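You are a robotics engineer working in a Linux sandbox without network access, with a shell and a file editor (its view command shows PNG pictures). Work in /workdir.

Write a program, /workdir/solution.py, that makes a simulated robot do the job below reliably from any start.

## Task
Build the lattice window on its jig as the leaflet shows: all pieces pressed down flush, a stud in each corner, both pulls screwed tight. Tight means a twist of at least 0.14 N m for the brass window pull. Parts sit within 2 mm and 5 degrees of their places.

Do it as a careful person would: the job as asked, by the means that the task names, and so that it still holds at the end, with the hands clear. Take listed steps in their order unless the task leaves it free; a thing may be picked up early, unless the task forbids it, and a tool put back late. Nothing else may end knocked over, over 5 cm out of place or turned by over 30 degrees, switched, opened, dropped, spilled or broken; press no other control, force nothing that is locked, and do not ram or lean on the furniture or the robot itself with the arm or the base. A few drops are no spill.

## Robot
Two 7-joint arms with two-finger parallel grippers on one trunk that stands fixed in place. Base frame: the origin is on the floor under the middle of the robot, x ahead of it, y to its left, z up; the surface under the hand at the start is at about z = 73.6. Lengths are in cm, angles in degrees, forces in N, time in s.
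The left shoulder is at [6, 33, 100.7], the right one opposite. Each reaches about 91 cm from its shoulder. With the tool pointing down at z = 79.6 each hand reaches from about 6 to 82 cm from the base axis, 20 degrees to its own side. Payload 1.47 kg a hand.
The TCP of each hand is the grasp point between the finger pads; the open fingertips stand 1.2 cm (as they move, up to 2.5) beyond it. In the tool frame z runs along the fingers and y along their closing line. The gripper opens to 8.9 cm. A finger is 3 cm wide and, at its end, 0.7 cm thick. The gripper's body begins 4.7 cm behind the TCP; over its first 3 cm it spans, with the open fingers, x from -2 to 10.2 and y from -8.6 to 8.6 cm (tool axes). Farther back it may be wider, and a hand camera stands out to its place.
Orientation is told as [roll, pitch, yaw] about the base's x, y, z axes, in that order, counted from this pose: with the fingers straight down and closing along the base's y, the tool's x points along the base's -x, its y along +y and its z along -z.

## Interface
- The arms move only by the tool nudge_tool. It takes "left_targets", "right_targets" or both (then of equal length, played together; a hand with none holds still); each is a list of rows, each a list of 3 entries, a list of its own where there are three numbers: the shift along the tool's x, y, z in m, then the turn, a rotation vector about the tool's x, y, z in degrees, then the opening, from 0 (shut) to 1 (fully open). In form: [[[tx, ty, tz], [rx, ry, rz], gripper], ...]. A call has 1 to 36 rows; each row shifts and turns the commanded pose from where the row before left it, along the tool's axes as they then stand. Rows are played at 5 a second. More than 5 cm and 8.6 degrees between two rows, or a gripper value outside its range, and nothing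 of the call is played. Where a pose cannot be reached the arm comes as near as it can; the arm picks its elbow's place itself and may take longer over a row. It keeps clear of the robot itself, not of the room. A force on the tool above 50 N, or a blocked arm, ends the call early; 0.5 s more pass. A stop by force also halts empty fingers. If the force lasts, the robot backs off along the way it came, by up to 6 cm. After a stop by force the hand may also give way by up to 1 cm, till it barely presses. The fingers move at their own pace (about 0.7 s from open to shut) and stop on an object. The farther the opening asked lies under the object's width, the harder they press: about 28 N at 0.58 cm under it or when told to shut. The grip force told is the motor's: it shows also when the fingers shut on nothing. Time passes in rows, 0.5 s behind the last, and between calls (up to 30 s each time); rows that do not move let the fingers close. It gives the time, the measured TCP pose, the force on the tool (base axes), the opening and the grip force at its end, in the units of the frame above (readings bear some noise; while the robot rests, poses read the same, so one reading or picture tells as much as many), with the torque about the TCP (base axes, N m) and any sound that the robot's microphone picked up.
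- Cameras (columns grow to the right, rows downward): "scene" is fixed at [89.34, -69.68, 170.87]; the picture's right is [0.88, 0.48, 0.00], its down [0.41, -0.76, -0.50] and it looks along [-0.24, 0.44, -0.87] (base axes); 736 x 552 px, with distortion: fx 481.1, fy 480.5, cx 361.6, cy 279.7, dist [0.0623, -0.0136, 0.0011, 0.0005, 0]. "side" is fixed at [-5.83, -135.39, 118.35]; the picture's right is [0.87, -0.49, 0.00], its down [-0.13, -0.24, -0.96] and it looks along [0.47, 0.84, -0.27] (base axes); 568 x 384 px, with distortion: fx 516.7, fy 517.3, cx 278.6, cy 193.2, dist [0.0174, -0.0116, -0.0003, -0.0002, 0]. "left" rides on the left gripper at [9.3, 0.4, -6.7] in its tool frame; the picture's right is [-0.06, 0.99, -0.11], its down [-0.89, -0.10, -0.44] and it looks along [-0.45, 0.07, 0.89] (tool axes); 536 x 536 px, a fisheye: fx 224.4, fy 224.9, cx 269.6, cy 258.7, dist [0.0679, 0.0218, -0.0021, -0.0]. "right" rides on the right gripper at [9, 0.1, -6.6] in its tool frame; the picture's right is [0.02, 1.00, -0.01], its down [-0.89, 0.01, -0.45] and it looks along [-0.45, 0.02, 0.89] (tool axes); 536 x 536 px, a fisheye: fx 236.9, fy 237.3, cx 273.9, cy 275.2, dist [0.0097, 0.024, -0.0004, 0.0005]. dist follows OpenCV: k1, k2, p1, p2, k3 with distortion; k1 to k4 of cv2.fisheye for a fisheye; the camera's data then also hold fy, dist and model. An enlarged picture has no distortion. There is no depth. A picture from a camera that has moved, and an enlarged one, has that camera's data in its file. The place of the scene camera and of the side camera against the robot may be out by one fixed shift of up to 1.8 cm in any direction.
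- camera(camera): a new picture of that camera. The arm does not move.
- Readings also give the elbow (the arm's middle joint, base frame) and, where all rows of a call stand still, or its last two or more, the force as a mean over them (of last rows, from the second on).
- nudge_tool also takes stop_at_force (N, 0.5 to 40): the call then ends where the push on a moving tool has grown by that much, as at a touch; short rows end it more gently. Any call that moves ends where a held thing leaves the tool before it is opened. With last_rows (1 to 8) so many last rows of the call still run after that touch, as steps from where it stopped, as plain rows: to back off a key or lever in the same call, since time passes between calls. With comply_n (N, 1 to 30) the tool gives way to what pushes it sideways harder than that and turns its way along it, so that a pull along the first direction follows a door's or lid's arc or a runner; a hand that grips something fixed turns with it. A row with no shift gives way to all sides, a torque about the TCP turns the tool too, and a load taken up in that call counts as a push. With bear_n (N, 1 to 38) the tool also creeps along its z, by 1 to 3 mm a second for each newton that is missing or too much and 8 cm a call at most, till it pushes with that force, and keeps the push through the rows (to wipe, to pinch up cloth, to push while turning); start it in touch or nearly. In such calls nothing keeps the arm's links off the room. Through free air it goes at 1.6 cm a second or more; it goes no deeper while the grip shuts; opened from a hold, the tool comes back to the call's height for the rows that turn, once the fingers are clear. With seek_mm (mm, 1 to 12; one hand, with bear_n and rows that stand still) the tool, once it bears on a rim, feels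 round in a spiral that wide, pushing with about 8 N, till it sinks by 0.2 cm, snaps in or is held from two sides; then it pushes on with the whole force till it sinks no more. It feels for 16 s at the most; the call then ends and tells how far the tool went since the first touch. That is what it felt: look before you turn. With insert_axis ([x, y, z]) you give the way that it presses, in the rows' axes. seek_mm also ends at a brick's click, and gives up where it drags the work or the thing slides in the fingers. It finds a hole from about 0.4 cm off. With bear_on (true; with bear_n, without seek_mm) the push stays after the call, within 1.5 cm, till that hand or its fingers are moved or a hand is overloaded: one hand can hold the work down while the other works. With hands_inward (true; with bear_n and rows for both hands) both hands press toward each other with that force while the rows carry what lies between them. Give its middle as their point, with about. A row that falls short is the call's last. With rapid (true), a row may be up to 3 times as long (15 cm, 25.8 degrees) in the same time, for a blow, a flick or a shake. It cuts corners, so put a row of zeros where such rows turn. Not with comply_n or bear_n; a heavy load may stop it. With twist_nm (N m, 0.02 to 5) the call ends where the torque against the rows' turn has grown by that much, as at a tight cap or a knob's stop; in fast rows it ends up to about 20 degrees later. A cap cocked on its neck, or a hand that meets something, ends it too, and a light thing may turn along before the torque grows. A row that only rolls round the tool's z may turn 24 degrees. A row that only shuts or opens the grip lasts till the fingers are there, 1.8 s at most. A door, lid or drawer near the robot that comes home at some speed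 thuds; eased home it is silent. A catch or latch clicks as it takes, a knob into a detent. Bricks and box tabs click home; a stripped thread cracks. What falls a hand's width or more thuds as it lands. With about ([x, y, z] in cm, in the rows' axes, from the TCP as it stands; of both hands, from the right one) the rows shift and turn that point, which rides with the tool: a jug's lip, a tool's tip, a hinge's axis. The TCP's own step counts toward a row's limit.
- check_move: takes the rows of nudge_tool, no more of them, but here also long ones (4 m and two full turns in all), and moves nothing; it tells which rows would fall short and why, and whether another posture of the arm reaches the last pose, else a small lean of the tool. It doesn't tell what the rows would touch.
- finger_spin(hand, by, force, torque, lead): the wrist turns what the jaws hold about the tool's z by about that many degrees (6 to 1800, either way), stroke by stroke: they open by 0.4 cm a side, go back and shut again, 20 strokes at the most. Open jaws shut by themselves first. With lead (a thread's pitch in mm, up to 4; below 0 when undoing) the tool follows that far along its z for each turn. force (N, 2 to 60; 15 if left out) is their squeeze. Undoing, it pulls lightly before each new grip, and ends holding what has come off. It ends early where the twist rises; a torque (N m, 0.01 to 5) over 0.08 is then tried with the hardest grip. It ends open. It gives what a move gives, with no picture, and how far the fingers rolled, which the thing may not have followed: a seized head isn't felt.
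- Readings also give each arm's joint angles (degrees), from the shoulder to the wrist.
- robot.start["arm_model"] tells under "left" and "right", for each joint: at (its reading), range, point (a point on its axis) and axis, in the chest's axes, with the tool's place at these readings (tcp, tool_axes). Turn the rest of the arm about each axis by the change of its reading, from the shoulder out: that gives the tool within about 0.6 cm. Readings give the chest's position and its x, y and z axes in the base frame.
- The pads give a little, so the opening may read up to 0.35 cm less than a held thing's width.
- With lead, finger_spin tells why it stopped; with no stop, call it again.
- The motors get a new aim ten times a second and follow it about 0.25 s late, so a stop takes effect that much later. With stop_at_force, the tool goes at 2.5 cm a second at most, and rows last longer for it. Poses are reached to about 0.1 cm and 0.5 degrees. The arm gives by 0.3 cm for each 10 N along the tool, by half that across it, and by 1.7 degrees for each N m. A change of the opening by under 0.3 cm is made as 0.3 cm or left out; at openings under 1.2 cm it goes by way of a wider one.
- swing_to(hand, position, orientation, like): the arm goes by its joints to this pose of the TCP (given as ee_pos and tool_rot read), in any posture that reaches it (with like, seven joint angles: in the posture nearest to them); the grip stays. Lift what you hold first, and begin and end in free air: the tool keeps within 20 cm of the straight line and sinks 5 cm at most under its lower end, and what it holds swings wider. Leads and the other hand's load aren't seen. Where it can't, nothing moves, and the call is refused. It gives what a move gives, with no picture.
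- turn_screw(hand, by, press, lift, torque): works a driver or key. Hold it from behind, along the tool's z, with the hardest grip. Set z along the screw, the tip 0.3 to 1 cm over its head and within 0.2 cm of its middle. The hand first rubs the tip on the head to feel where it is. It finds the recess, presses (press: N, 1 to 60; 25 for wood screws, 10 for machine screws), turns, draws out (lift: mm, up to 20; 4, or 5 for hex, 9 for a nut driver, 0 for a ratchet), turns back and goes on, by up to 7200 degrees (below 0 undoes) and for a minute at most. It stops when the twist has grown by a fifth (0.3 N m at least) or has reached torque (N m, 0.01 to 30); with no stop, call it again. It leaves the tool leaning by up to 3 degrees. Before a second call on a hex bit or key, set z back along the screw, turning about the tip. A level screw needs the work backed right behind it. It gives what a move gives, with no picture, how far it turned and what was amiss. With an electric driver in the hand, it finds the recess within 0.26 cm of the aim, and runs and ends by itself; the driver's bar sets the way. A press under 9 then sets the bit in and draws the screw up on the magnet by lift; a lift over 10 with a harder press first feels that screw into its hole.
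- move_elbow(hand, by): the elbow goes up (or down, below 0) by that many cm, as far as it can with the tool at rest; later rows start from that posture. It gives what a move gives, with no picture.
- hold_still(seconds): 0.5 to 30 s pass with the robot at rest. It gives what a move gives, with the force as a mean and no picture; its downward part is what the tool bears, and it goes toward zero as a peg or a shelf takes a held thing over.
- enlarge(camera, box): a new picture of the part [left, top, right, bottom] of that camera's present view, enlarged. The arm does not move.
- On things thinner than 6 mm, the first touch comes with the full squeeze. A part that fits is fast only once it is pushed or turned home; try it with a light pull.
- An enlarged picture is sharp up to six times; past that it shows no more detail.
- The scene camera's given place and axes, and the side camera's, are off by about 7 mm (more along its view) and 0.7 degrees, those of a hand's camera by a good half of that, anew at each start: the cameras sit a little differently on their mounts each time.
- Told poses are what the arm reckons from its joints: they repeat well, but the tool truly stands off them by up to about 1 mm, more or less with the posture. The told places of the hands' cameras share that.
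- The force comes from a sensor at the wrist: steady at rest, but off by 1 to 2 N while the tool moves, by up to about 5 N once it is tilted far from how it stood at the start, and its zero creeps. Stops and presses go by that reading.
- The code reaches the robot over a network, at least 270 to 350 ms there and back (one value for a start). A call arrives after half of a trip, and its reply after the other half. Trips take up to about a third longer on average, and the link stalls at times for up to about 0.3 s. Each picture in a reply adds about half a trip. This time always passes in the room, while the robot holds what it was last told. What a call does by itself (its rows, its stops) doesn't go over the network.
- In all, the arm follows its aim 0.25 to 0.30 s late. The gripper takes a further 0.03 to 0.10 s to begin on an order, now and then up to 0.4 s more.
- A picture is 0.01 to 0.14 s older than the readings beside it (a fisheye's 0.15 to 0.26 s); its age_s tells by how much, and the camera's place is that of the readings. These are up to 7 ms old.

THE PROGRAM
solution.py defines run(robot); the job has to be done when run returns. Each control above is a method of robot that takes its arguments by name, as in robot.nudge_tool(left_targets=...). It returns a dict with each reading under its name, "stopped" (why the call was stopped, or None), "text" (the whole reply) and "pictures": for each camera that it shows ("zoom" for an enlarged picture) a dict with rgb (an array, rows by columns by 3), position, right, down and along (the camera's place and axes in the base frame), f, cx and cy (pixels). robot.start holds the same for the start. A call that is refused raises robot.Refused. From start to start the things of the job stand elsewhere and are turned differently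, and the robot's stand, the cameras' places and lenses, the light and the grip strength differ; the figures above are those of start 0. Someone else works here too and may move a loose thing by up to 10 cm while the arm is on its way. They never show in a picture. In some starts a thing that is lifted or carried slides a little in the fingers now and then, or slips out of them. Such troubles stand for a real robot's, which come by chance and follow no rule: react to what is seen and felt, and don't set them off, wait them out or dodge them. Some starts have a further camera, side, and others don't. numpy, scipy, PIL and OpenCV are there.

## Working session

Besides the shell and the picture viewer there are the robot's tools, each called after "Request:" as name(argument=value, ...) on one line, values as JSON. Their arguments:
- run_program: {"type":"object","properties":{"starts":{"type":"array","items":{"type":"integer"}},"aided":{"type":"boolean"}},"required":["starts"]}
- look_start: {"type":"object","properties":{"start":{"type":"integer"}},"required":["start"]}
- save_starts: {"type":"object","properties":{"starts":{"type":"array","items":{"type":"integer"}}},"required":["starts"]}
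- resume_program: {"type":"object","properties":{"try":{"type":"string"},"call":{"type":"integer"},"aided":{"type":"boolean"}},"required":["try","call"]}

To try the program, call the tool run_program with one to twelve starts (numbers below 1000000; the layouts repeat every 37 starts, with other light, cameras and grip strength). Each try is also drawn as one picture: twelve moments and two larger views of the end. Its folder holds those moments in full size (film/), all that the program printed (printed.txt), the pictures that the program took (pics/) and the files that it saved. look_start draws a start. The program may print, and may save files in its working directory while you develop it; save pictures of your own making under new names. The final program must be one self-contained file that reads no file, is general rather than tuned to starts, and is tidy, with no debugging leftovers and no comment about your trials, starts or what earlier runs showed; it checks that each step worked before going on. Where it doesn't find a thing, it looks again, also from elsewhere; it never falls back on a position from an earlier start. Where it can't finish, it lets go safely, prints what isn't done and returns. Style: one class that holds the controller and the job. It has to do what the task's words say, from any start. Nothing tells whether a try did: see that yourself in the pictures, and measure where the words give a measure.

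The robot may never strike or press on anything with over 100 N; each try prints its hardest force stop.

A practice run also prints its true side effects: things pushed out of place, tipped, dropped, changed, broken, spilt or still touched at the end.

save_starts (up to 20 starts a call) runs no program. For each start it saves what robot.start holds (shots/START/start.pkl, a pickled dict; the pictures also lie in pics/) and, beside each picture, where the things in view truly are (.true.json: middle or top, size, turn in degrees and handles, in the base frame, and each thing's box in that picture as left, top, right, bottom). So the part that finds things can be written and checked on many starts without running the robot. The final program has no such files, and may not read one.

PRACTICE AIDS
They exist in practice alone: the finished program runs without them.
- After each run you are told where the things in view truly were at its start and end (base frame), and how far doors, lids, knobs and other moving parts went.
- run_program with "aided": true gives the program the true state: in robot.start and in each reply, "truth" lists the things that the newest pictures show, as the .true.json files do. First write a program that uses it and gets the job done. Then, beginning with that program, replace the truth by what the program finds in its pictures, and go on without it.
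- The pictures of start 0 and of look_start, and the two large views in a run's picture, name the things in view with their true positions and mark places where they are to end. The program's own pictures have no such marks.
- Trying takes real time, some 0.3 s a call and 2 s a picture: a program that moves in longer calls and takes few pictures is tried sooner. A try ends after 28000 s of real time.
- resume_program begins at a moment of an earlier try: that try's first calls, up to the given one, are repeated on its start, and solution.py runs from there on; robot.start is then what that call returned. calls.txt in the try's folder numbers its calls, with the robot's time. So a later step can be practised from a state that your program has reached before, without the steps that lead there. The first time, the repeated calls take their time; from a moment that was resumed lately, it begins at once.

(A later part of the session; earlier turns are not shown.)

```bash
cd /workdir && cat src/c_vision.py
```

```text
# ---------------------------------------------------------------- pictures

def camera_pose(picture):
    pose = shift(*picture["position"])
    axes = np.column_stack([picture["right"], picture["down"], picture["along"]])
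    pose[:3, :3] = Rotation.from_matrix(axes).as_matrix()
    return pose


def make_view(picture):
    """A picture with its camera and a channel and a mask for each material."""
    rgb = cv2.GaussianBlur(picture["rgb"].astype(np.float32), (0, 0), 0.7)
    red, green, blue = cv2.split(rgb)
    high, low = rgb.max(2), rgb.min(2)
    grey = (low > 0.72 * high) & (low > 45)
    if grey.sum() < 100:
        grey = np.ones_like(grey)
    grey &= low >= np.percentile(low[grey], 40)
    blue = blue * float(np.percentile(red[grey] / (blue[grey] + 1), 35))
    green = green * float(np.percentile(red[grey] / (green[grey] + 1), 35))
    tint = np.log(np.dstack([(red + 4) / (blue + 4), (red + 4) / (green + 4)]))
    level = max(float(np.median(low[grey])), 100.0)
    warmth = (red - blue) / (red + blue + 25)
    channels = {"warm": red - blue, "white": low, "dark": -np.minimum(high, 0.8 * level)}
    masks = {"warm": warmth > 0.13, "dark": high < 0.27 * level}
    lens = {key: value for key, value in picture.items() if key != "rgb"}
    pose = camera_pose(picture)
    return Record(lens=lens, told=pose, pose=pose, rgb=rgb, level=level, tint=tint, channels=channels,
                  masks=masks, clear=np.ones(low.shape, bool))


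def project(view, points, pose=None):
    """The pixels at which points of the base frame appear."""
    pose = view.pose if pose is None else pose
    x, y, z = np.moveaxis((np.asarray(points) - pose[:3, 3]) @ pose[:3, :3], -1, 0)
    lens = view.lens
    if lens.get("model") == "fisheye":
        radius = np.hypot(x, y) + 1e-9
        angle = np.minimum(np.arctan2(radius, z), 1.6)
        scale = angle * np.polyval([*lens["dist"][::-1], 1], angle ** 2) / radius
    else:
        scale = 1 / np.maximum(z, 0.05 * np.hypot(x, y) + 1e-6)
        if lens.get("model") == "radial":
            square = np.minimum((x * x + y * y) * scale ** 2, 2)
            scale = scale * (1 + square * (lens["dist"][0] + square * lens["dist"][1]))
    return np.stack([x * scale * lens["f"] + lens["cx"],
                     y * scale * lens.get("fy", lens["f"]) + lens["cy"]], -1)


def sample(image, pixels):
    """An image's values at a list or grid of pixels; zero outside it."""
    pixels = np.asarray(pixels, np.float32)
    if pixels.size == 0:
        return np.zeros(pixels.shape[:-1], np.float32)
    values = cv2.remap(np.asarray(image, np.float32), pixels.reshape(len(pixels), -1, 2),
                       None, cv2.INTER_LINEAR)
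    return values.reshape(pixels.shape[:-1] + image.shape[2:])


def grown(mask, pixels):
    disc = cv2.getStructuringElement(cv2.MORPH_ELLIPSE, (2 * pixels + 1, 2 * pixels + 1))
    return cv2.dilate(mask.astype(np.uint8), disc) > 0


def rim(view, solid, spacing):
    """Points along the outline of a convex solid, and the outline's direction at each."""
    rays = solid - view.pose[:3, 3]
    middle = (rays / norm(rays, axis=1, keepdims=True)).mean(0)
    local = rays @ turn(turn_between(Z, middle))[:3, :3]
    flat = local[:, :2] / np.maximum(local[:, 2:], 1e-3) * 1000
    corners = solid[cv2.convexHull(flat.astype(np.float32), returnPoints=False).ravel()]
    sides = np.roll(corners, -1, 0) - corners
    counts = np.ceil(norm(sides, axis=1) / spacing + 1e-6).astype(int)
    side = np.repeat(np.arange(len(corners)), counts)
    steps = sides[side] / counts[side, None]
    index = np.arange(len(side)) - (np.cumsum(counts) - counts)[side]
    return corners[side] + steps * index[:, None], steps


def silhouette(view, solids, pose=np.eye(4)):
    mask = np.zeros(view.clear.shape, np.uint8)
    for solid in solids:
        pixels = project(view, rim(view, apply(pose, solid), 1.0)[0])
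        cv2.fillPoly(mask, [np.round(pixels * 8).astype(np.int32)], 1, shift=3)
    return mask > 0


def within(view, solids, points):
    """Which points a view shows inside the outline of one of the convex solids."""
    rays = points - view.pose[:3, 3]
    inside = np.zeros(len(points), bool)
    for solid in solids:
        corners, sides = rim(view, solid, 100)
        walls = np.cross(corners - view.pose[:3, 3], sides)
        inside |= (rays @ walls.T > 0.003 * norm(walls, axis=1)).all(1)
    return inside


def match_outline(view, shape, pose, reach, hidden=None):
    """Pairs points on a shape's outline with the picture's edges, within reach (cm) of them."""
    solids = [apply(pose, solid) for solid in shape.solids]
    rims = [rim(view, solid, shape.spacing) for solid in solids]
    steps = np.vstack([step for _, step in rims])
    points = np.vstack([start for start, _ in rims]) + steps / 2
    pixels = project(view, points)
    along = project(view, points + 0.05 * steps) - pixels
    normals = along[:, ::-1] * [1, -1] / (norm(along, axis=1, keepdims=True) + 1e-12)
    usable = view.clear if hidden is None else view.clear & ~hidden
    keep = sample(silhouette(view, solids), pixels + 2 * normals) < 0.5
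    keep &= (sample(usable, pixels) > 0.99) & ~within(view, solids, points)
    points, pixels, normals = points[keep], pixels[keep], normals[keep]
    match = Record(view=view, points=points, pixels=pixels, normals=normals, sought=len(points))
    if not len(points):
        return match
    limit = np.clip(reach * view.lens["f"] / norm(points - view.pose[:3, 3], axis=1), 3, 60)
    offsets = np.arange(-np.ceil(limit.max()) - 2, np.ceil(limit.max()) + 2.1, 0.5)
    lines = pixels[:, None] + offsets[:, None] * normals[:, None]
    profile = sample(view.channels[shape.material], lines)
    valid = sample(usable, lines) > 0.99
    drop = (profile[:, :-4] - profile[:, 4:]) * (valid[:, :-4] & valid[:, 4:])
    before, here, after = drop[:, :-2], drop[:, 1:-1], drop[:, 2:]
    offsets = offsets[3:-3]
    nearness = 1 - 0.6 * (offsets / limit[:, None]) ** 2
    score = here * nearness * ((here >= before) & (here >= after) & (nearness >= 0.4))
    row, best = np.arange(len(points)), score.argmax(1)
    before, here, after = before[row, best], here[row, best], after[row, best]
    offset = offsets[best] + 0.25 * (after - before) / np.maximum(2 * here - before - after, 1e-3)
    found = (score[row, best] > 0) & (here > max(7, 0.25 * np.percentile(here, 80)))
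    match.points = apply(inverse(pose), points[found])
    match.pixels = (pixels + offset[:, None] * normals)[found]
    match.normals = normals[found]
    return match


def misses(match, pose, camera=None):
    """By how many pixels each matched point lies outside its edge."""
    pixels = project(match.view, apply(pose, match.points), camera)
    return ((pixels - match.pixels) * match.normals).sum(1)


def solve(residuals, values, spread, steps=3):
    """Robust least squares on pixel residuals; each value is expected within its spread of zero."""
    values, spread = np.array(values, float), np.maximum(spread, 1e-4)
    for _ in range(steps):
        miss = residuals(values)
        if len(miss) < 6:
            break
        slopes = np.column_stack([(residuals(values + 1e-3 * step) - miss) * 1e3
                                  for step in np.eye(len(values))])
        scale = max(0.7, 1.5 * np.median(np.abs(miss)))
        weights = 0.2 / scale ** 2 / (1 + (miss / (2 * scale)) ** 2) ** 2
        normal = slopes.T @ (slopes * weights[:, None]) + np.diag(spread ** -2.0)
        values -= np.linalg.solve(normal, slopes.T @ (weights * miss) + values / spread ** 2)
    return values


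def fit_outlines(sights, pose, spread, reaches):
    """Refines a pose from (view, shape, hidden mask) triples.

    Also gives the share of the visible outline that lies on edges.
    """
    change = np.zeros(7)

    def residuals(values):
        moved = nudged(pose, values)
        return np.concatenate([misses(match, moved) for match in matches]) + values[6]

    for reach in reaches:
        matches = [match_outline(view, shape, nudged(pose, change), reach, hidden)
                   for view, shape, hidden in sights]
        change = solve(residuals, change, [*spread, 0.15])
    sought = max(sum(match.sought for match in matches), 15)
    return nudged(pose, change), (np.abs(residuals(change)) < 2.5).sum() / sought
```

```bash
cd /workdir && cat src/d_finding.py src/e_room.py
```

```text
# ---------------------------------------------------------------- finding things

def plan_grid(xs, ys, z, cell):
    """Points of a level plane; rows run along x and columns along y."""
    x, y = np.meshgrid(np.arange(*xs, cell), np.arange(*ys, cell), indexing="ij")
    return np.stack([x, y, np.full_like(x, z)], -1)


def find_jig(view, height):
    """Searches a view from above for the pattern of white guides on their dark board."""
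    cell, half = 0.3, 70
    x, y = view.pose[:2, 3]
    guesses = []
    for z in height + np.array([-1.5, 0, 1.5]):
        grid = plan_grid((x - 42, x + 42), (y - 48, y + 48), z + 0.6, cell)
        plan = sample(view.channels["white"], project(view, grid))
        plan = cv2.morphologyEx(plan, cv2.MORPH_TOPHAT, np.ones((11, 11)))
        plan = cv2.GaussianBlur(plan, (0, 0), 1)
        for yaw in range(-90, 90, 2):
            pattern = np.zeros((2 * half + 1,) * 2, np.float32)
            for solid in GUIDES.solids:
                corners = apply(turn(yaw * Z), solid)[:, 1::-1] / cell + half
                cv2.fillConvexPoly(pattern, cv2.convexHull(np.round(corners).astype(np.int32)), 1)
            scores = cv2.matchTemplate(plan, pattern, cv2.TM_CCOEFF)
            _, score, _, (column, row) = cv2.minMaxLoc(scores)
            guesses.append((score, *grid[row + half, column + half, :2], z, yaw))
    _, x, y, z, yaw = max(guesses)
    return fit_outlines([(view, GUIDES, None)], shift(x, y, z) @ turn(yaw * Z),
                        [1, 1, 2, 0.5, 0.5, 3], (0.8, 0.5, 0.3, 0.2))


def calibrate(views, jig, height_spread):
    """Finds the jig's pose and how a hand camera truly sits, from views of the guides."""
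    values = np.zeros(11)

    def placed(values):
        return nudged(jig, [*values[6:9], 0, 0, values[9]])

    def residuals(values):
        return values[10] + np.concatenate(
            [misses(match, placed(values), nudged(match.view.told, values)) for match in matches])

    for reach in (1.0, 0.7, 0.4, 0.25, 0.15):
        for view in views:
            view.pose = nudged(view.told, values)
        matches = [match_outline(view, GUIDES, placed(values), reach) for view in views]
        values = solve(residuals, values, [0.4] * 3 + [0.5] * 3 + [2, 2, height_spread, 3, 0.3])
    share = (np.abs(residuals(values)) < 1.5).sum() / max(sum(m.sought for m in matches), 1)
    return placed(values), nudged(np.eye(4), values), share


def agreement(views, images, grid):
    """The mean of per-view images at the points of a grid, and how many views see each point."""
    total, count = np.zeros(grid.shape[:-1], np.float32), np.zeros(grid.shape[:-1], np.float32)
    for view, image in zip(views, images):
        pixels = project(view, grid)
        seen = sample(view.clear, pixels) > 0.99
        total += seen * sample(image, pixels)
        count += seen
    return total / np.maximum(count, 1), count


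def sweep(plan, yaws):
    """Yields a plan turned so that each yaw runs along its rows, with the way back."""
    side = int(np.hypot(*plan.shape)) + 2
    for yaw in yaws:
        cos, sin = np.cos(np.radians(yaw)), np.sin(np.radians(yaw))
        back = np.array([[sin, cos, 0], [cos, -sin, 0]])
        back[:, 2] = np.array(plan.shape[::-1]) / 2 - back[:, :2] @ [side / 2, side / 2]
        flags = cv2.INTER_LINEAR | cv2.WARP_INVERSE_MAP
        yield yaw, cv2.warpAffine(plan, back, (side, side), flags=flags), back


def find_leaflet(views, jig):
    """The middle of the leaflet's lower edge, x pointing behind it; a long dark-to-white step."""
    cell, (x, y, z) = 0.3, jig[:3, 3]
    grid = plan_grid((x + 8, x + 38), (y - 55, y + 55), z - 0.8, cell)
    images = [np.log(np.maximum(view.channels["white"] * ~view.masks["warm"], 90)) for view in views]
    plan = sum(sign * agreement(views, images, grid + 0.5 * sign * X)[0] for sign in (1, -1))
    local = np.abs(apply(inverse(jig), grid))
    plan *= (np.abs(plan) < 1.2) & ((local[..., 0] > 13.5) | (local[..., 1] > 17))
    guesses = []
    for yaw, turned_plan, back in sweep(np.clip(plan, -0.4, 0.4), np.arange(60, 120, 0.75)):
        _, score, _, at = cv2.minMaxLoc(cv2.blur(turned_plan, (int(42 / cell), 2)))
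        guesses.append((score, yaw, *(back @ [*at, 1])[::-1] * cell + grid[0, 0, :2]))
    score, yaw, x, y = max(guesses)
    log("leaflet", score, x, y, yaw - 90)
    return shift(x, y, z - BOARD) @ turn((yaw - 90) * Z) if score > 0.12 else None


def covered(view, things, material="warm"):
    """The part of a view that known things of a material fill."""
    mask = np.zeros(view.clear.shape, bool)
    for thing in things:
        if thing.shape.material == material:
            mask |= silhouette(view, thing.shape.solids, thing.pose)
    return mask


def fill_of(views, shape, pose):
    """The share of a shape's silhouette that shows wood."""
    masks = [silhouette(view, shape.solids, pose) & view.clear for view in views]
    wood = sum((mask & view.masks["warm"]).sum() for view, mask in zip(views, masks))
    return wood / max(sum(mask.sum() for mask in masks), 50)


def rolled(shape, pose, quarters):
    """A piece's pose after it is rolled by quarter turns on the plane that it lies on."""
    height = shape.width if quarters % 2 else shape.height
    return pose @ shift(0, 0, height / 2) @ turn(90 * quarters * X) @ shift(0, 0, -shape.height / 2)


def quarters_of(pose):
    """By how many quarter turns a piece lies rolled."""
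    return int(round(heading([pose[2, 2], pose[2, 1]]) / 90)) % 4


def fit_wooden(views, shape, pose, others, level=True, reaches=(0.8, 0.4, 0.2)):
    """Fits a wooden thing near a pose; gives the pose and a score from 0 to 1."""
    line = apply(pose, np.outer(np.linspace(-0.5, 0.5, 9) * shape.length, X))
    views = [view for view in views if sample(view.clear, project(view, line)).mean() > 0.2]
    views = sorted(views, key=lambda view: norm((view.pose - pose)[:2, 3]))[:4]
    if not views:
        return pose, 0.0
    sights = [(view, shape, grown(covered(view, others), 1)) for view in views]
    spread = [1, 1, 0.05, 0.2, 0.1, 4] if level else [1, 1, 1, 12, 5, 5]
    pose, share = fit_outlines(sights, pose, spread, reaches)
    return pose, share * fill_of(views, shape, pose)


def wood_guesses(views, shapes, known, xs, ys, floor):
    """Places where rectangles of the shapes match the wood seen just above a floor, best first."""
    cell = 0.2
    grid = plan_grid(xs, ys, floor + HEIGHT / 2, cell)
    plan = agreement(views, [view.masks["warm"] for view in views], grid)[0] ** 3
    plan *= 1 - 0.65 * agreement(views, [covered(view, known) for view in views], grid)[0] ** 3
    guesses = []
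    for yaw, turned_plan, back in sweep(plan, np.arange(0, 180, 1.5)):
        for shape in shapes:
            length, width = int(shape.length / cell) | 1, int(shape.width / cell + 0.5) | 1
            inner, wider, longer = (cv2.boxFilter(turned_plan, -1, size, normalize=False) for size in
                                    ((length, width), (length, width + 8), (length + 14, width)))
            score = (inner / (length * width) - 0.8 * (wider - inner) / (8 * length)
                     - 0.5 * (longer - inner) / (14 * width))
            while True:
                _, best, _, (u, v) = cv2.minMaxLoc(score)
                if best < 0.3:
                    break
                score[max(v - 8, 0):v + 9, max(u - 60, 0):u + 61] = 0
                x, y = (back @ [u, v, 1])[::-1] * cell + grid[0, 0, :2]
                guesses.append((best, shape, shift(x, y, floor) @ turn(yaw * Z)))
    return [guess[1:] for guess in sorted(guesses, key=lambda guess: -guess[0])]


def coincide(shape, pose, thing):
    """Whether a wooden shape at a pose would largely lie inside a known thing."""
    if thing.shape.turned:
        return False
    line = np.outer(np.linspace(-0.5, 0.5, 15) * shape.length, X) + shape.height / 2 * Z
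    local = np.abs(apply(inverse(thing.pose) @ pose, line) - thing.shape.height / 2 * Z)
    return (local < [thing.shape.length / 2, thing.shape.width / 2 + 0.5, 1.4]).all(1).mean() > 0.35


def unmoved(thing, earlier):
    """Whether a piece lies upright just where it lay before."""
    ends = np.outer([-0.5, 0.5], thing.shape.length * X)
    local = np.abs(apply(inverse(earlier.pose) @ thing.pose, ends))
    return (np.abs(local - ends[1]) < [0.5, 0.25, 0.3]).all() and not quarters_of(earlier.pose)


def find_wooden(views, wanted, known, xs, ys, floor, level=True):
    """Finds as many of the wanted wooden shapes as the views show, level or lying anyhow."""
    wanted, found, tried = list(wanted), [], []
    shapes = list({shape.name: shape for shape in wanted}.values())
    for shape, guess in wood_guesses(views, shapes, known, xs, ys, floor) if wanted else []:
        spare = [index for index, other in enumerate(wanted) if other is shape]
        rivals = known + found + [thing for thing in tried if thing.shape is shape]
        if not spare or len(tried) > 5 or any(coincide(shape, guess, thing) for thing in rivals):
            continue
        reaches = (0.8, 0.4, 0.2) if level else (1.2, 0.9, 0.6, 0.4, 0.2)
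        fits = [fit_wooden(views, shape, rolled(shape, guess, quarters), known + found, level, reaches)
                for quarters in ([0] if level or shape is RACK else np.arange(0, 4, 0.5))]
        pose, score = max(fits, key=lambda fit: fit[1] - 0.03 * bool(quarters_of(fit[0])))
        log("  wood", shape.name, pose[:3, 3], heading(pose[:3, 0]), np.array([f[1] for f in fits])) if score < 0.7 or not level else None
        if score > (0.58 if level else 0.65) and not any(coincide(shape, pose, thing) for thing in known + found):
            found.append(Record(shape=shape, pose=pose, place=None))
            del wanted[spare[0]]
        else:
            tried.append(Record(shape=shape, pose=guess))
    return found


def off_colour(view, things):
    """How far each pixel on top of a wooden thing is from that top's usual tint; infinite elsewhere."""
    image = np.full(view.clear.shape, np.inf)
    for shape, pose in [(thing.shape, thing.pose) for thing in things if not thing.shape.turned]:
        face = box((-0.5, 0.5), (-0.5, 0.5), (1,)) * [shape.length - 0.3, shape.width - 0.3, shape.height]
        top = silhouette(view, [face], pose) & view.clear & view.masks["warm"]
        if top.sum() > 50 and not quarters_of(pose):
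            tints = view.tint[top]
            image[top] = np.minimum(image[top], norm(tints - np.median(tints, axis=0), axis=1))
    return image


def evidence(view, shape, others):
    """For each pixel, from -1 to 1, how much it looks like a stud or a pull."""
    if shape is STUD:
        shade = -view.channels["dark"] + 1.5 * np.maximum(view.channels["warm"] - 14, 0)
        image = np.clip((0.36 * view.level - shade) / (0.16 * view.level), -1, 1)
        regions, _ = ndimage.label(image < 0.3)
        glints = (np.bincount(regions.ravel()) < (0.11 * view.lens["f"]) ** 2)[regions]
        image[glints & (regions > 0) & (view.channels["warm"] < 30)] = 0.3
        greenness = -cv2.GaussianBlur(view.tint[..., 1], (0, 0), view.lens["f"] / 400)
        image = np.minimum(image, np.maximum((0.1 - greenness) / 0.06, -1))
    else:
        image = np.where(view.masks["warm"], 1.0, -1.0)
        image[view.masks["dark"] & (view.channels["warm"] < 18)] = -0.2
    explained = grown(covered(view, others, shape.material), int(1 + view.lens["f"] / 250))
    image = np.where(explained, np.minimum(image, 0.1), image)
    if shape is PULL:
        odd = off_colour(view, others)
        bare = (odd < np.inf) & ~grown(covered(view, [other for other in others if other.shape is PULL]), 2)
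        image[bare] = np.clip((odd[bare] - 0.2) / 0.15, -1, 1)
    return (image * view.clear).astype(np.float32)


def head_of(thing):
    return apply(thing.pose, thing.shape.head * Z)


def axis_pose(shape, head, axis):
    """The pose of a stud or pull with its head at a point and its axis along a direction."""
    return (shift(*head) @ turn(heading(axis) * Z) @ turn(angle_between(Z, axis) * Y)
            @ shift(0, 0, -shape.head))


def pixel_size(view, point):
    """How many cm a pixel of an enlarged view covers at a point."""
    local = apply(inverse(view.pose), point)
    return norm(local) * max(local[2] / norm(local), 0.3) ** 1.5 / view.lens["f"]


def support(views, images, shape, pose):
    """The evidence inside a small shape's silhouette, as square cm a view."""
    vertices = apply(pose, np.vstack(shape.solids))
    cuts = np.cumsum([len(solid) for solid in shape.solids])[:-1]
    total = 0.0
    for view, image in zip(views, images):
        pixels = project(view, vertices)
        left, top = np.clip(pixels.min(0), 0, None).astype(int)
        right, bottom = np.clip(pixels.max(0) + 2, 0, None).astype(int)
        patch = image[top:bottom, left:right]
        if patch.size:
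            mask = np.zeros(patch.shape, np.uint8)
            for part in np.split(((pixels - [left, top]) * 8).astype(np.int32), cuts):
                cv2.fillConvexPoly(mask, cv2.convexHull(part), 1, shift=3)
            total += (patch * mask).sum() * view.pixel ** 2
    return total / len(views)


def contrast(view, image, shape, pose):
    """From 0 to 1, how much more a silhouette looks like its shape than the band around it does."""
    inside = silhouette(view, shape.solids, pose)
    band = grown(inside, int(np.clip(0.6 / view.pixel, 3, 30))) & ~inside
    if not inside.any():
        return 0.0
    return (image[inside] > -0.5).mean() - (image[band] > 0.2).mean()


def fit_turned(views, shape, head, others, table):
    """Finds how a stud or pull lies whose head is near a point; gives its pose and a score."""
    images = [evidence(view, shape, others) for view in views]
    for view in views:
        view.pixel = pixel_size(view, head)
    vertices = np.vstack(shape.solids)

    def worth(head, axis):
        pose = axis_pose(shape, head, axis)
        sunk = max(0, table - 0.15 - apply(pose, vertices)[:, 2].min())
        return support(views, images, shape, pose) - 2 * sunk, head, axis

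    def climb(best, sizes, leaning=True):
        for size in sizes:
            sideways = turn(turn_between(Z, best[2]))[:3, :2].T if leaning else ()
            for move, lean in [(way, 0) for way in (X, Y, Z)] + [(0, way) for way in sideways]:
                for sign in (size, -size):
                    axis = best[2] + sign * lean
                    trial = worth(best[1] + sign * move, axis / norm(axis))
                    if trial[0] > best[0]:
                        best = trial
                        break
        return best

    axes = [Z, -Z] + [(turn(yaw * Z) @ turn(tilt * Y))[:3, 2]
                      for tilt in (40, 85, 135) for yaw in range(0, 360, 45)]
    fine, value = (0.2, 0.15, 0.1, 0.1, 0.06, 0.04, 0.03, 0.02), operator.itemgetter(0)
    head = climb(worth(head, Z), (0.6, 0.4, 0.3))[1]
    trials = sorted((climb(worth(head, axis), (0.4, 0.3, 0.2)) for axis in axes), key=value)
    leaning = max((climb(trial, fine) for trial in trials[-4:]), key=value)
    standing = max((climb(worth(leaning[1], axis), fine, False) for axis in (Z, -Z)), key=value)
    pose = axis_pose(shape, *(standing if standing[0] > 0.965 * leaning[0] else leaning)[1:])
    return pose, float(np.mean([contrast(view, image, shape, pose) for view, image in zip(views, images)]))


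def track_turned(view, image, shape, pose):
    """Shifts a stud or pull sideways onto its evidence; gives the pose and a score."""
    view.pixel = pixel_size(view, pose[:3, 3])
    for size, way in itertools.product((0.2, 0.2, 0.1, 0.05, 0.025, 0.012), (X, Y)):
        pose = max((shift(*sign * size * way) @ pose for sign in (0, 1, -1)),
                   key=lambda trial: support([view], [image], shape, trial))
    return pose, contrast(view, image, shape, pose)


def turned_guesses(views, shape, known, xs, ys, table):
    """Points that look like the head of a stud or pull from several views, best first."""
    cell = 0.2
    images = [evidence(view, shape, known) for view in views]
    size, guesses = shape.width / cell, []
    for height in np.arange(0.8, 5.7, 0.6):
        grid = plan_grid(xs, ys, table + height, cell)
        plan, count = agreement(views, images, grid)
        plan = ((plan + 1) / 2) ** 2
        score = cv2.GaussianBlur(plan, (0, 0), 0.25 * size) - cv2.GaussianBlur(plan, (0, 0), 0.8 * size)
        score *= np.interp(count, [0, 1, 2], [0, 0.5, 1])
        peaks = (score == ndimage.maximum_filter(score, 11)) & (score > 0.13)
        guesses += zip(score[peaks], grid[peaks])
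    heads = []
    for score, head in sorted(guesses, key=lambda guess: -guess[0]):
        if all(norm((head - other) * [1, 1, 0.5]) > 0.9 * shape.width for _, other in heads):
            heads.append((score, head))
    return heads[:25]


# ---------------------------------------------------------------- room for the hand

@functools.lru_cache(maxsize=None)
def hand_points(opening):
    """Points on the undersides of the fingers, gripper, camera and wrist, in the tool's frame."""
    pad, tip = opening / 2, tip_depth(opening)
    across, links = np.linspace(-1.5, 1.5, 9), np.linspace(0, 1, 6)[:, None]
    side = np.vstack([
        box(across, (pad, pad + 0.35, pad + 0.7), (tip, tip - 0.55)),
        box(across, (pad, pad + 0.9, pad + 1.25), (tip - 1.1,)),
        box(across[::2], (pad, pad + 1.25), (tip - 2, tip - 3, tip - 4.3)),
        *[(1 - links) * [1.5 * x, pad + 1.5, tip - 4.3] + links * [x, 6.3 + 0.26 * opening, tip - 7.4]
          for x in (-1, 1)]])
    return np.vstack([side, side * [1, -1, 1],
                      box((-2, 0, 2), np.linspace(-5.5, 5.5, 7), (-4.8,)),
                      box((-5.2,), (-1.7, 0, 1.7), (-9, -13.5)),
                      box((9.2, 10.2), (-1.6, 0, 1.6), (-5.9,)),
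                      box((7.6, 11.7), (-1.6, 0, 1.6), (-7.9,)),
                      lathe((5.5, -19), (6.5, -24), (6.5, -28))[::2]])


def prism(middle, direction, half_length, half_width, radius, top):
    """An obstacle: a rounded rectangle that stands on the table."""
    yaw = np.radians(heading(direction))
    return [*middle[:2], np.cos(yaw), np.sin(yaw), half_length, half_width, radius, top]


def prisms_of(thing):
    shape, pose = thing.shape, thing.pose
    if shape.turned:
        return [prism(apply(pose, solid).mean(0), pose[:3, 2],
                      np.ptp(solid[:, 2]) / 2 * norm(pose[:2, 2]) * 0.6, 0, solid[:, 0].max(),
                      apply(pose, solid)[:, 2].max()) for solid in shape.solids]
    across = np.cross(Z, pose[:3, 0])
    cuts = np.linspace(-0.5, 0.5, 2 if abs(pose[2, 0]) < 0.01 else 7) * shape.length
    parts = [apply(pose, box(ends, (-shape.width / 2, shape.width / 2), (0, shape.height)))
             for ends in zip(cuts, cuts[1:])]
    return [prism(part.mean(0), pose[:3, 0], (cuts[1] - cuts[0]) / 2, np.ptp(part @ across) / 2,
                  0, part[:, 2].max()) for part in parts]


def jig_prisms(jig):
    solids = GUIDES.solids + [box((-12.2, 12.2), (-16.2, 16.2), (0,))]
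    return [prism(apply(jig, solid).mean(0), jig[:3, 0], *np.ptp(solid[:, :2], axis=0) / 2,
                  0, apply(jig, solid)[:, 2].max()) for solid in solids]


def gap_to(prisms, points):
    """The least distance of points from obstacles, below zero inside one; 3 cm at the most."""
    points = points[points[:, 2] < prisms[:, 7].max() + 3]
    if not len(points):
        return 3.0
    middle = points[:, :2].mean(0)
    span = norm(points[:, :2] - middle, axis=1).max() + norm(prisms[:, 4:6], axis=1) + 4
    x, y, cos, sin, length, width, radius, top = prisms[norm(prisms[:, :2] - middle, axis=1) < span].T
    dx, dy, above = points[:, :1] - x, points[:, 1:2] - y, points[:, 2:] - top
    a, b = np.abs(dx * cos + dy * sin) - length, np.abs(dy * cos - dx * sin) - width
    beside = np.hypot(np.maximum(a, 0), np.maximum(b, 0)) + np.minimum(np.maximum(a, b), 0) - radius
    gaps = np.hypot(np.maximum(beside, 0), np.maximum(above, 0)) + np.minimum(np.maximum(beside, above), 0)
    return float(gaps.min(initial=3.0))


def backed(pose, distance):
    """A tool's pose raised along its finger pads, as nearly straight up as they allow."""
    up = Z - pose[2, 1] * pose[:3, 1]
    return shift(*distance * up / norm(up)) @ pose


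def bar_grasp(along, yaw, pitch, depth, top=HEIGHT):
    """The tool's pose in a piece's frame, its lowest corner so deep under the piece's top."""
    tip = [along, 0, top - depth + 1.5 * np.sin(np.radians(pitch))]
    return tool_pose(tip, yaw, pitch) @ shift(0, 0, -2.5)


def hole(shape, pose, cost, place=None):
    """A target for a stud or pull, from the pose that it has when seated there."""
    mouth = apply(pose, shape.pin * Z)
    return Record(pose=pose, place=place, mouth=mouth, surface=mouth[2], leeway=shape.pin - 0.5,
                  spins=range(0, 360, 15), cost=cost)


def tipped(shape, pose, angle):
    """A piece's pose when it is tipped over one of its long lower edges."""
    edge = -np.sign(angle) * shape.width / 2
    return pose @ shift(0, edge, 0) @ turn(angle * X) @ shift(0, -edge, 0)
```

```bash
cd /workdir && cat src/f_control.py
```

```text
# ---------------------------------------------------------------- the robot and its job

class WindowBuilder:
    """Drives the two arms and builds the window."""

    def __init__(self, robot):
        self.robot = robot
        self.reading = robot.start
        self.aim = {hand: self.tool(hand) for hand in HANDS}
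        self.opening = {hand: FULL_OPENING for hand in HANDS}
        self.lens = {hand: make_view(robot.camera(camera=hand)["pictures"][hand]) for hand in HANDS}
        self.mount = {hand: inverse(self.tool(hand)) @ self.lens[hand].told for hand in HANDS}
        self.mount_error = {hand: np.eye(4) for hand in HANDS}
        self.table = 73.6
        self.jig = None
        self.jig_for = {}
        self.leaflet = None
        self.things = []
        self.active = None
        self.setbacks = 0
        self.chance = np.random.default_rng(0)

    # ------------------------------------------------------------ moving

    def tool(self, hand):
        """The measured pose of a hand's tool."""
        pose = shift(*self.reading[hand + "_ee_pos"])
        angles = self.reading[hand + "_tool_rot"]
        pose[:3, :3] = Rotation.from_euler("xyz", angles, degrees=True).as_matrix()
        return pose @ DOWN

    def shoulder(self, hand):
        joint = self.robot.start["arm_model"][hand]["point"][0]
        return np.add(self.robot.start["chest position"], joint)

    def bearing(self, hand, pose):
        """The direction from the shoulder to the wrist."""
        return heading(apply(pose, [0, 0, -24.7]) - self.shoulder(hand))

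    def rows(self, hand, poses):
        steps = [inverse(a) @ b for a, b in zip([self.aim[hand]] + poses, poses)]
        opening = float(np.clip(self.opening[hand] / FULL_OPENING, 0, 1))
        return [[(step[:3, 3] / 100).tolist(), turn_of(step).tolist(), opening] for step in steps]

    def play(self, hand, poses, **options):
        """Moves through poses, one a row. Gives why the robot stopped early, or None."""
        for first in range(0, len(poses), 36):
            part = poses[first:first + 36]
            targets = {hand + "_targets": self.rows(hand, part)}
            self.reading = self.robot.nudge_tool(**targets, **options)
            if self.reading["stopped"]:
                log("  STOP", self.reading["stopped"][:90], self.tool(hand)[:3, 3] - self.table * Z) if "asked" not in self.reading["stopped"] and "seek_mm" not in options else None
                self.aim[hand] = self.nearest_on_path(hand, [self.aim[hand]] + part)
                return self.reading["stopped"]
            self.aim[hand] = part[-1]
        return None

    def nearest_on_path(self, hand, poses):
        """Where the aim lies after a stop: on the rows' line, as far as the tool got."""
        tool = self.tool(hand)
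        path = [poses[0]] + [pose for a, b in zip(poses, poses[1:]) for pose in blend(a, b, 20)]
        gaps = [norm((pose - tool)[:3] * [5, 5, 5, 1]) for pose in path]
        return path[int(np.argmin(gaps))] if min(gaps) < 0.4 else tool

    def line(self, hand, goal, step=2.0, rest=0, **options):
        """A straight move, so many cm a row, then so many rows at rest."""
        change = inverse(self.aim[hand]) @ goal
        count = max(norm(change[:3, 3]) / step, norm(turn_of(change)) / min(8, 4 * step), 1)
        poses = blend(self.aim[hand], goal, int(np.ceil(count)))
        return self.play(hand, poses + [goal] * rest, **options)

    def arc(self, hand, start, goal, step):
        """Poses from start to goal that turn the wrist the way its last joint allows."""
        leans = [turn_between(-Z, pose[:3, 2]) for pose in (start, goal)]
        yaws = [heading(-(turn(-lean) @ pose)[:3, 0]) for lean, pose in zip(leans, (start, goal))]
        twists = [HANDS[hand] * self.reading[hand + "_joint angles"][6], 0]
        for index, pose in enumerate((start, goal)):
            near = self.bearing(hand, pose) + 180 + twists[index]
            yaws[index] = near + wrap(yaws[index] - near)
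        ends = [np.r_[pose[:3, 3], lean, yaw] for pose, lean, yaw in zip((start, goal), leans, yaws)]
        change = ends[1] - ends[0]
        count = max(norm(change[:3]) / step, (norm(change[3:6]) + abs(change[6])) / 8, 1)
        return [shift(*at[:3]) @ turn(at[3:6]) @ turn(at[6] * Z) @ DOWN
                for at in np.linspace(*ends, int(np.ceil(count)) + 1)[1:]]

    def travel(self, hand, goal, clearance=9.0, step=3.5):
        """Rises to a height over the table, crosses over and sinks to the goal."""
        start, floor = self.aim[hand], self.table + clearance
        over = [raised(pose, max(0, floor - pose[2, 3])) for pose in (start, goal)]
        counts = [int(np.ceil((a[2, 3] - b[2, 3]) / 2 - 1e-6)) for a, b in zip(over, (start, goal))]
        return self.play(hand, blend(start, over[0], counts[0]) + self.arc(hand, *over, step)
                         + blend(over[1], goal, counts[1]) + [goal] * 2)

    def arrived(self, hand, distance=1.0, angle=4.0):
        error = inverse(self.aim[hand]) @ self.tool(hand)
        return norm(error[:3, 3]) < distance and norm(turn_of(error)) < angle

    def settle(self, hand, goal):
        """Comes down onto a pose by a clear step, since the arm ignores very small ones."""
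        for _ in range(3):
            stopped = self.line(hand, raised(goal, 0.35), 1.0) or self.play(hand, [goal] * 3)
            if stopped or not self.arrived(hand):
                return stopped or "the pose is out of reach"
            if self.arrived(hand, 0.075, 0.45):
                break
            self.aim[hand] = blend(goal, self.tool(hand), 5)[3]
        return None

    def grip(self, hand, opening):
        """Moves the fingers and gives the opening that they reach."""
        self.opening[hand] = opening
        self.play(hand, [self.aim[hand]] * 2)
        return self.reading[hand + "_width"]

    def swing(self, hand, goal):
        """Goes by the joints, into the posture with the elbow up."""
        angles = Rotation.from_matrix((goal @ DOWN)[:3, :3]).as_euler("xyz", degrees=True)
        like = [-HANDS[hand] * self.bearing(hand, goal), 0, 0, 110, 0, 70, 0]
        try:
            self.reading = self.robot.swing_to(hand=hand, position=goal[:3, 3].tolist(),
                                               orientation=angles.tolist(), like=like)
        except self.robot.Refused:
            log("swing refused")
            return self.travel(hand, goal)
        self.aim[hand] = self.tool(hand)
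        return self.reading["stopped"]

    def park(self, hand):
        """Takes a hand out of the way, high in front of its own shoulder."""
        home = tool_pose([40, 38 * HANDS[hand], 103], 180)
        self.travel(hand, home, clearance=16, step=4.5)
        joints = self.reading[hand + "_joint angles"]
        if max(abs(joints[2]), abs(joints[4])) > 30:
            self.swing(hand, home)

    def use(self, hand):
        """One hand works at a time; the other one waits parked."""
        if self.active not in (None, hand):
            self.park(self.active)
        self.active = hand
        self.place_jig(self.jig_for.get(hand, self.jig))

    def place_jig(self, jig):
        self.jig = jig
        for thing in self.things:
            if thing.place is not None:
                thing.pose = jig @ thing.place

    # ------------------------------------------------------------ looking

    def look(self, hand, at=None, half=160):
        """A view from a hand's camera: all of it, or enlarged around a point."""
        lens = self.lens[hand]
        size = lens.clear.shape[0]
        if at is None:
            view = make_view(self.robot.camera(camera=hand)["pictures"][hand])
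            rows, columns = np.indices(view.clear.shape)
            view.clear = np.hypot(columns - view.lens["cx"], rows - view.lens["cy"]) < 0.485 * size
        else:
            camera = self.tool(hand) @ self.mount[hand] @ self.mount_error[hand]
            half = int(np.clip(half, 45, 175))
            u, v = np.clip(project(lens, at, camera), half, size - half).astype(int).tolist()
            reply = self.robot.enlarge(camera=hand, box=[u - half, v - half, u + half, v + half])
            view = make_view(reply["pictures"]["zoom"])
        view.tool = view.told @ inverse(self.mount[hand])
        view.pose = view.told @ self.mount_error[hand]
        fingers = silhouette(view, hand_solids(self.reading[hand + "_width"]), view.tool)
        view.clear &= ~grown(fingers, int(2 + 0.012 * view.lens["f"]))
        keep(self, view)
        return view

    def look_down(self, hand, x, y, height=29.0, half=160, at=None):
        """A view from straight above a point, or from as near to that as the arm reaches."""
        self.use(hand)
        self.opening[hand] = FULL_OPENING
        at = [x + 5, y, self.table] if at is None else at
        goal = tool_pose([x - 5.3, y, self.table + height - 9.8], 180, 25)
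        while self.stretch(hand, goal) > 61:
            goal[:2, 3] += 0.02 * (self.shoulder(hand) - goal[:3, 3])[:2]
        self.travel(hand, goal, step=4.5)
        return self.look(hand, None if half is None else at, half)

    def stretch(self, hand, pose):
        """The distance from the shoulder to the wrist joint; the arm spans 64.7 at most."""
        x, y, z = apply(inverse(pose), self.shoulder(hand))
        return np.hypot(np.hypot(x, y) - 7.6, z + 24.7)

    def locate_jig(self):
        """Finds the jig, and calibrates each hand's camera on it."""
        for hand, x, y in (("right", 62, -5), ("left", 62, 20), ("right", 62, -30), ("left", 50, 0)):
            view = self.look_down(hand, x, y, 31, None)
            jig, share = find_jig(view, self.table + BOARD)
            log("jig", jig[:3, 3], heading(jig[:3, 0]), share)
            if share > 0.6:
                self.jig = shift(*jig[:3, 3]) @ turn(heading(jig[:3, 0]) * Z)
                self.table = self.jig[2, 3] - BOARD
                if all(self.calibrate_hand(side) for side in HANDS):
                    return True
        return False

    def calibrate_hand(self, hand):
        """Views the guides from three sides and feels for the height of the board."""
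        x, y, z = self.jig[:3, 3]
        x = min(x, 67)
        views = [self.look_down(hand, x, y, 26, None)]
        for twist in (-80, 80):
            spot = [x - 4, y + 4 * HANDS[hand], z + 13]
            yaw = self.bearing(hand, tool_pose(spot, 0)) + 180 + twist
            self.travel(hand, tool_pose(spot, yaw))
            views.append(self.look(hand))
        self.jig, _, share = calibrate(views, self.jig, 1.0)
        if share < 0.6:
            return False
        grid = apply(self.jig, plan_grid((-12, 12), (-10, 10), 0, 0.25))
        empty = sample(views[0].masks["warm"], project(views[0], grid + 1.5 * Z)) < 0.5
        room = np.minimum(ndimage.distance_transform_edt(np.pad(empty, 1))[1:-1, 1:-1] * 0.25, 6)
        worth = room - 0.05 * norm(grid - self.shoulder(hand), axis=2)
        worth[norm(grid[..., :2] - self.shoulder(hand)[:2], axis=2) > 70] -= 10
        spot = grid[np.unravel_index(worth.argmax(), worth.shape)]
        self.opening[hand] = 1.2
        self.travel(hand, tool_pose(spot + 4.5 * Z, 180))
        if not self.line(hand, tool_pose(spot + 0.5 * Z, 180), 0.2, stop_at_force=3):
            return False
        log("touch", self.jig[2, 3], self.tool(hand)[2, 3] - tip_depth(1.2))
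        self.jig[2, 3] = self.tool(hand)[2, 3] - tip_depth(1.2)
        self.table = self.jig[2, 3] - BOARD
        self.line(hand, raised(self.aim[hand], 7))
        self.opening[hand] = FULL_OPENING
        self.jig, self.mount_error[hand], share = calibrate(views, self.jig, 0.01)
        log("calibrated", hand, self.jig[:3, 3], heading(self.jig[:3, 0]), self.mount_error[hand][:3, 3], turn_of(self.mount_error[hand]), share)
        self.jig_for[hand] = self.jig
        return share > 0.6

    def survey_views(self):
        """Overlapping views from above of the whole table, from other spots after a setback."""
        x, y = self.jig[:2, 3] + self.chance.uniform(-1, 1, 2) * min(2 * self.setbacks, 5)
        spots = {"left": [(4, 5), (-17, 8), (-17, 32), (4, 24), (2, 44)],
                 "right": [(4, -12), (-17, -12), (-17, -36), (4, -30), (0, -50)]}
        return [self.look_down(hand, x + dx, y + dy)
                for hand in sorted(HANDS, key=lambda hand: hand != self.active)
                for dx, dy in spots[hand]]

    def survey(self):
        """Finds every loose thing anew."""
        views, (x, y) = self.survey_views(), self.jig[:2, 3]
        area = (min(x - 30, 34), x + 38), (y - 78, y + 75)
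        if self.leaflet is None:
            self.leaflet = find_leaflet(views, self.jig)
        for view in views if self.leaflet is not None else ():
            view.clear &= ~silhouette(view, LEAFLET, self.leaflet)
        before = [thing for thing in self.things if thing.place is None]
        self.things = [thing for thing in self.things if thing.place is not None]
        for height, level in ((0, True), (0.4, False), (1.7, False), (3, False)):
            wanted = [shape for shape in (RACK, *PIECES) for _ in range(self.missing(shape))]
            self.things += find_wooden(views, wanted, self.things, *area, self.table + height, level)
        for thing in self.loose(*PIECES) if self.setbacks else ():
            if not any(other.shape is thing.shape and unmoved(thing, other) for other in before):
                self.inspect_piece(thing)
        for shape in (PULL, STUD):
            guesses = turned_guesses(views, shape, self.things, *area, self.table)
            self.confirm(shape, guesses, [thing for thing in before if thing.shape is shape])
        log("survey missing", [(s.name, self.missing(s)) for s in [RACK] + [s for s, _ in STEPS] if self.missing(s)], "views", views[0].index)

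    def nearer_hand(self, point):
        return min(HANDS, key=lambda hand: norm(point - self.shoulder(hand)) - 5 * (hand == self.active))

    def inspect_piece(self, thing):
        """Finds which way up a piece lies that has moved, from above and from both sides."""
        shape, middle, along = thing.shape, apply(thing.pose, HEIGHT / 2 * Z), thing.pose[:3, 0]
        hand, others = self.nearer_hand(middle), self.others(thing)
        views = [self.look_down(hand, *(middle + side * np.cross(Z, along))[:2], 20, 150, middle)
                 for side in (-15, 0, 15)]
        flat = shift(*middle[:2], self.table) @ turn(heading(along) * Z)
        level = [fit_wooden(views, shape, rolled(shape, flat, quarters), others) for quarters in range(4)]
        askew = [fit_wooden(views, shape, shift(*middle) @ turn(angle * along) @ shift(*-middle) @ thing.pose,
                            others, level=False) for angle in range(0, 360, 45)]
        thing.pose, _ = max(level + [(pose, score - 0.12) for pose, score in askew], key=lambda fit: fit[1])
        log("inspect piece", shape.name, middle, np.array([f[1] for f in level + askew]), "->", quarters_of(thing.pose), thing.pose[2, :3], "view", views[0].index)

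    def confirm(self, shape, guesses, before):
        """Keeps the studs or pulls that are seen where they were, and looks closely for the rest."""
        for thing in before:
            if any(score > 0.3 and norm((head - head_of(thing)) * [1, 1, 0.2]) < 0.6 for score, head in guesses):
                self.things.append(thing)
        guesses = sorted(guesses + [(0.4, head_of(thing)) for thing in before], key=lambda guess: -guess[0])
        for score, head in guesses[:self.missing(shape) + 2 * len(before) + 2 + 2 * self.setbacks]:
            thing = Record(shape=shape, pose=axis_pose(shape, head, Z), place=None)
            if self.missing(shape) and self.plausible(thing, 2.5) and self.inspect(thing):
                log("  guess", float(score))
                self.things.append(thing)

    def plausible(self, thing, leeway):
        """Whether a stud or pull rests on something, and is not one that is already known."""
        points = apply(thing.pose, np.vstack(thing.shape.solids))
        resting = min(points[:, 2].min() - self.table, gap_to(self.obstacles(thing), points)) < leeway
        return resting and all(norm((head_of(other) - head_of(thing))[:2]) > 0.7 * thing.shape.width
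                               for other in self.others(thing) if other.shape is thing.shape)

    def inspect(self, thing):
        """Finds just how a stud or pull lies, from three close views; tells whether it is there."""
        shape, head = thing.shape, head_of(thing)
        hand = self.nearer_hand(head)
        views = [self.look_down(hand, head[0] + dx, head[1] + dy, 18.5, 60, head)
                 for dx, dy in ((-8, -8), (4, 0), (-8, 8))]
        thing.pose, score = fit_turned(views, shape, head, self.others(thing), self.table)
        log("inspect", shape.name, head_of(thing) - self.table * Z, thing.pose[:3, 2], score, "views", views[0].index)
        lowest = apply(thing.pose, np.vstack(shape.solids))[:, 2].min()
        for floor in (self.table, self.jig[2, 3]):
            if abs(floor - lowest) < 0.25:
                thing.pose = raised(thing.pose, floor - lowest)
        return score > 0.7 - 0.01 * self.setbacks and self.plausible(thing, 0.8)
```

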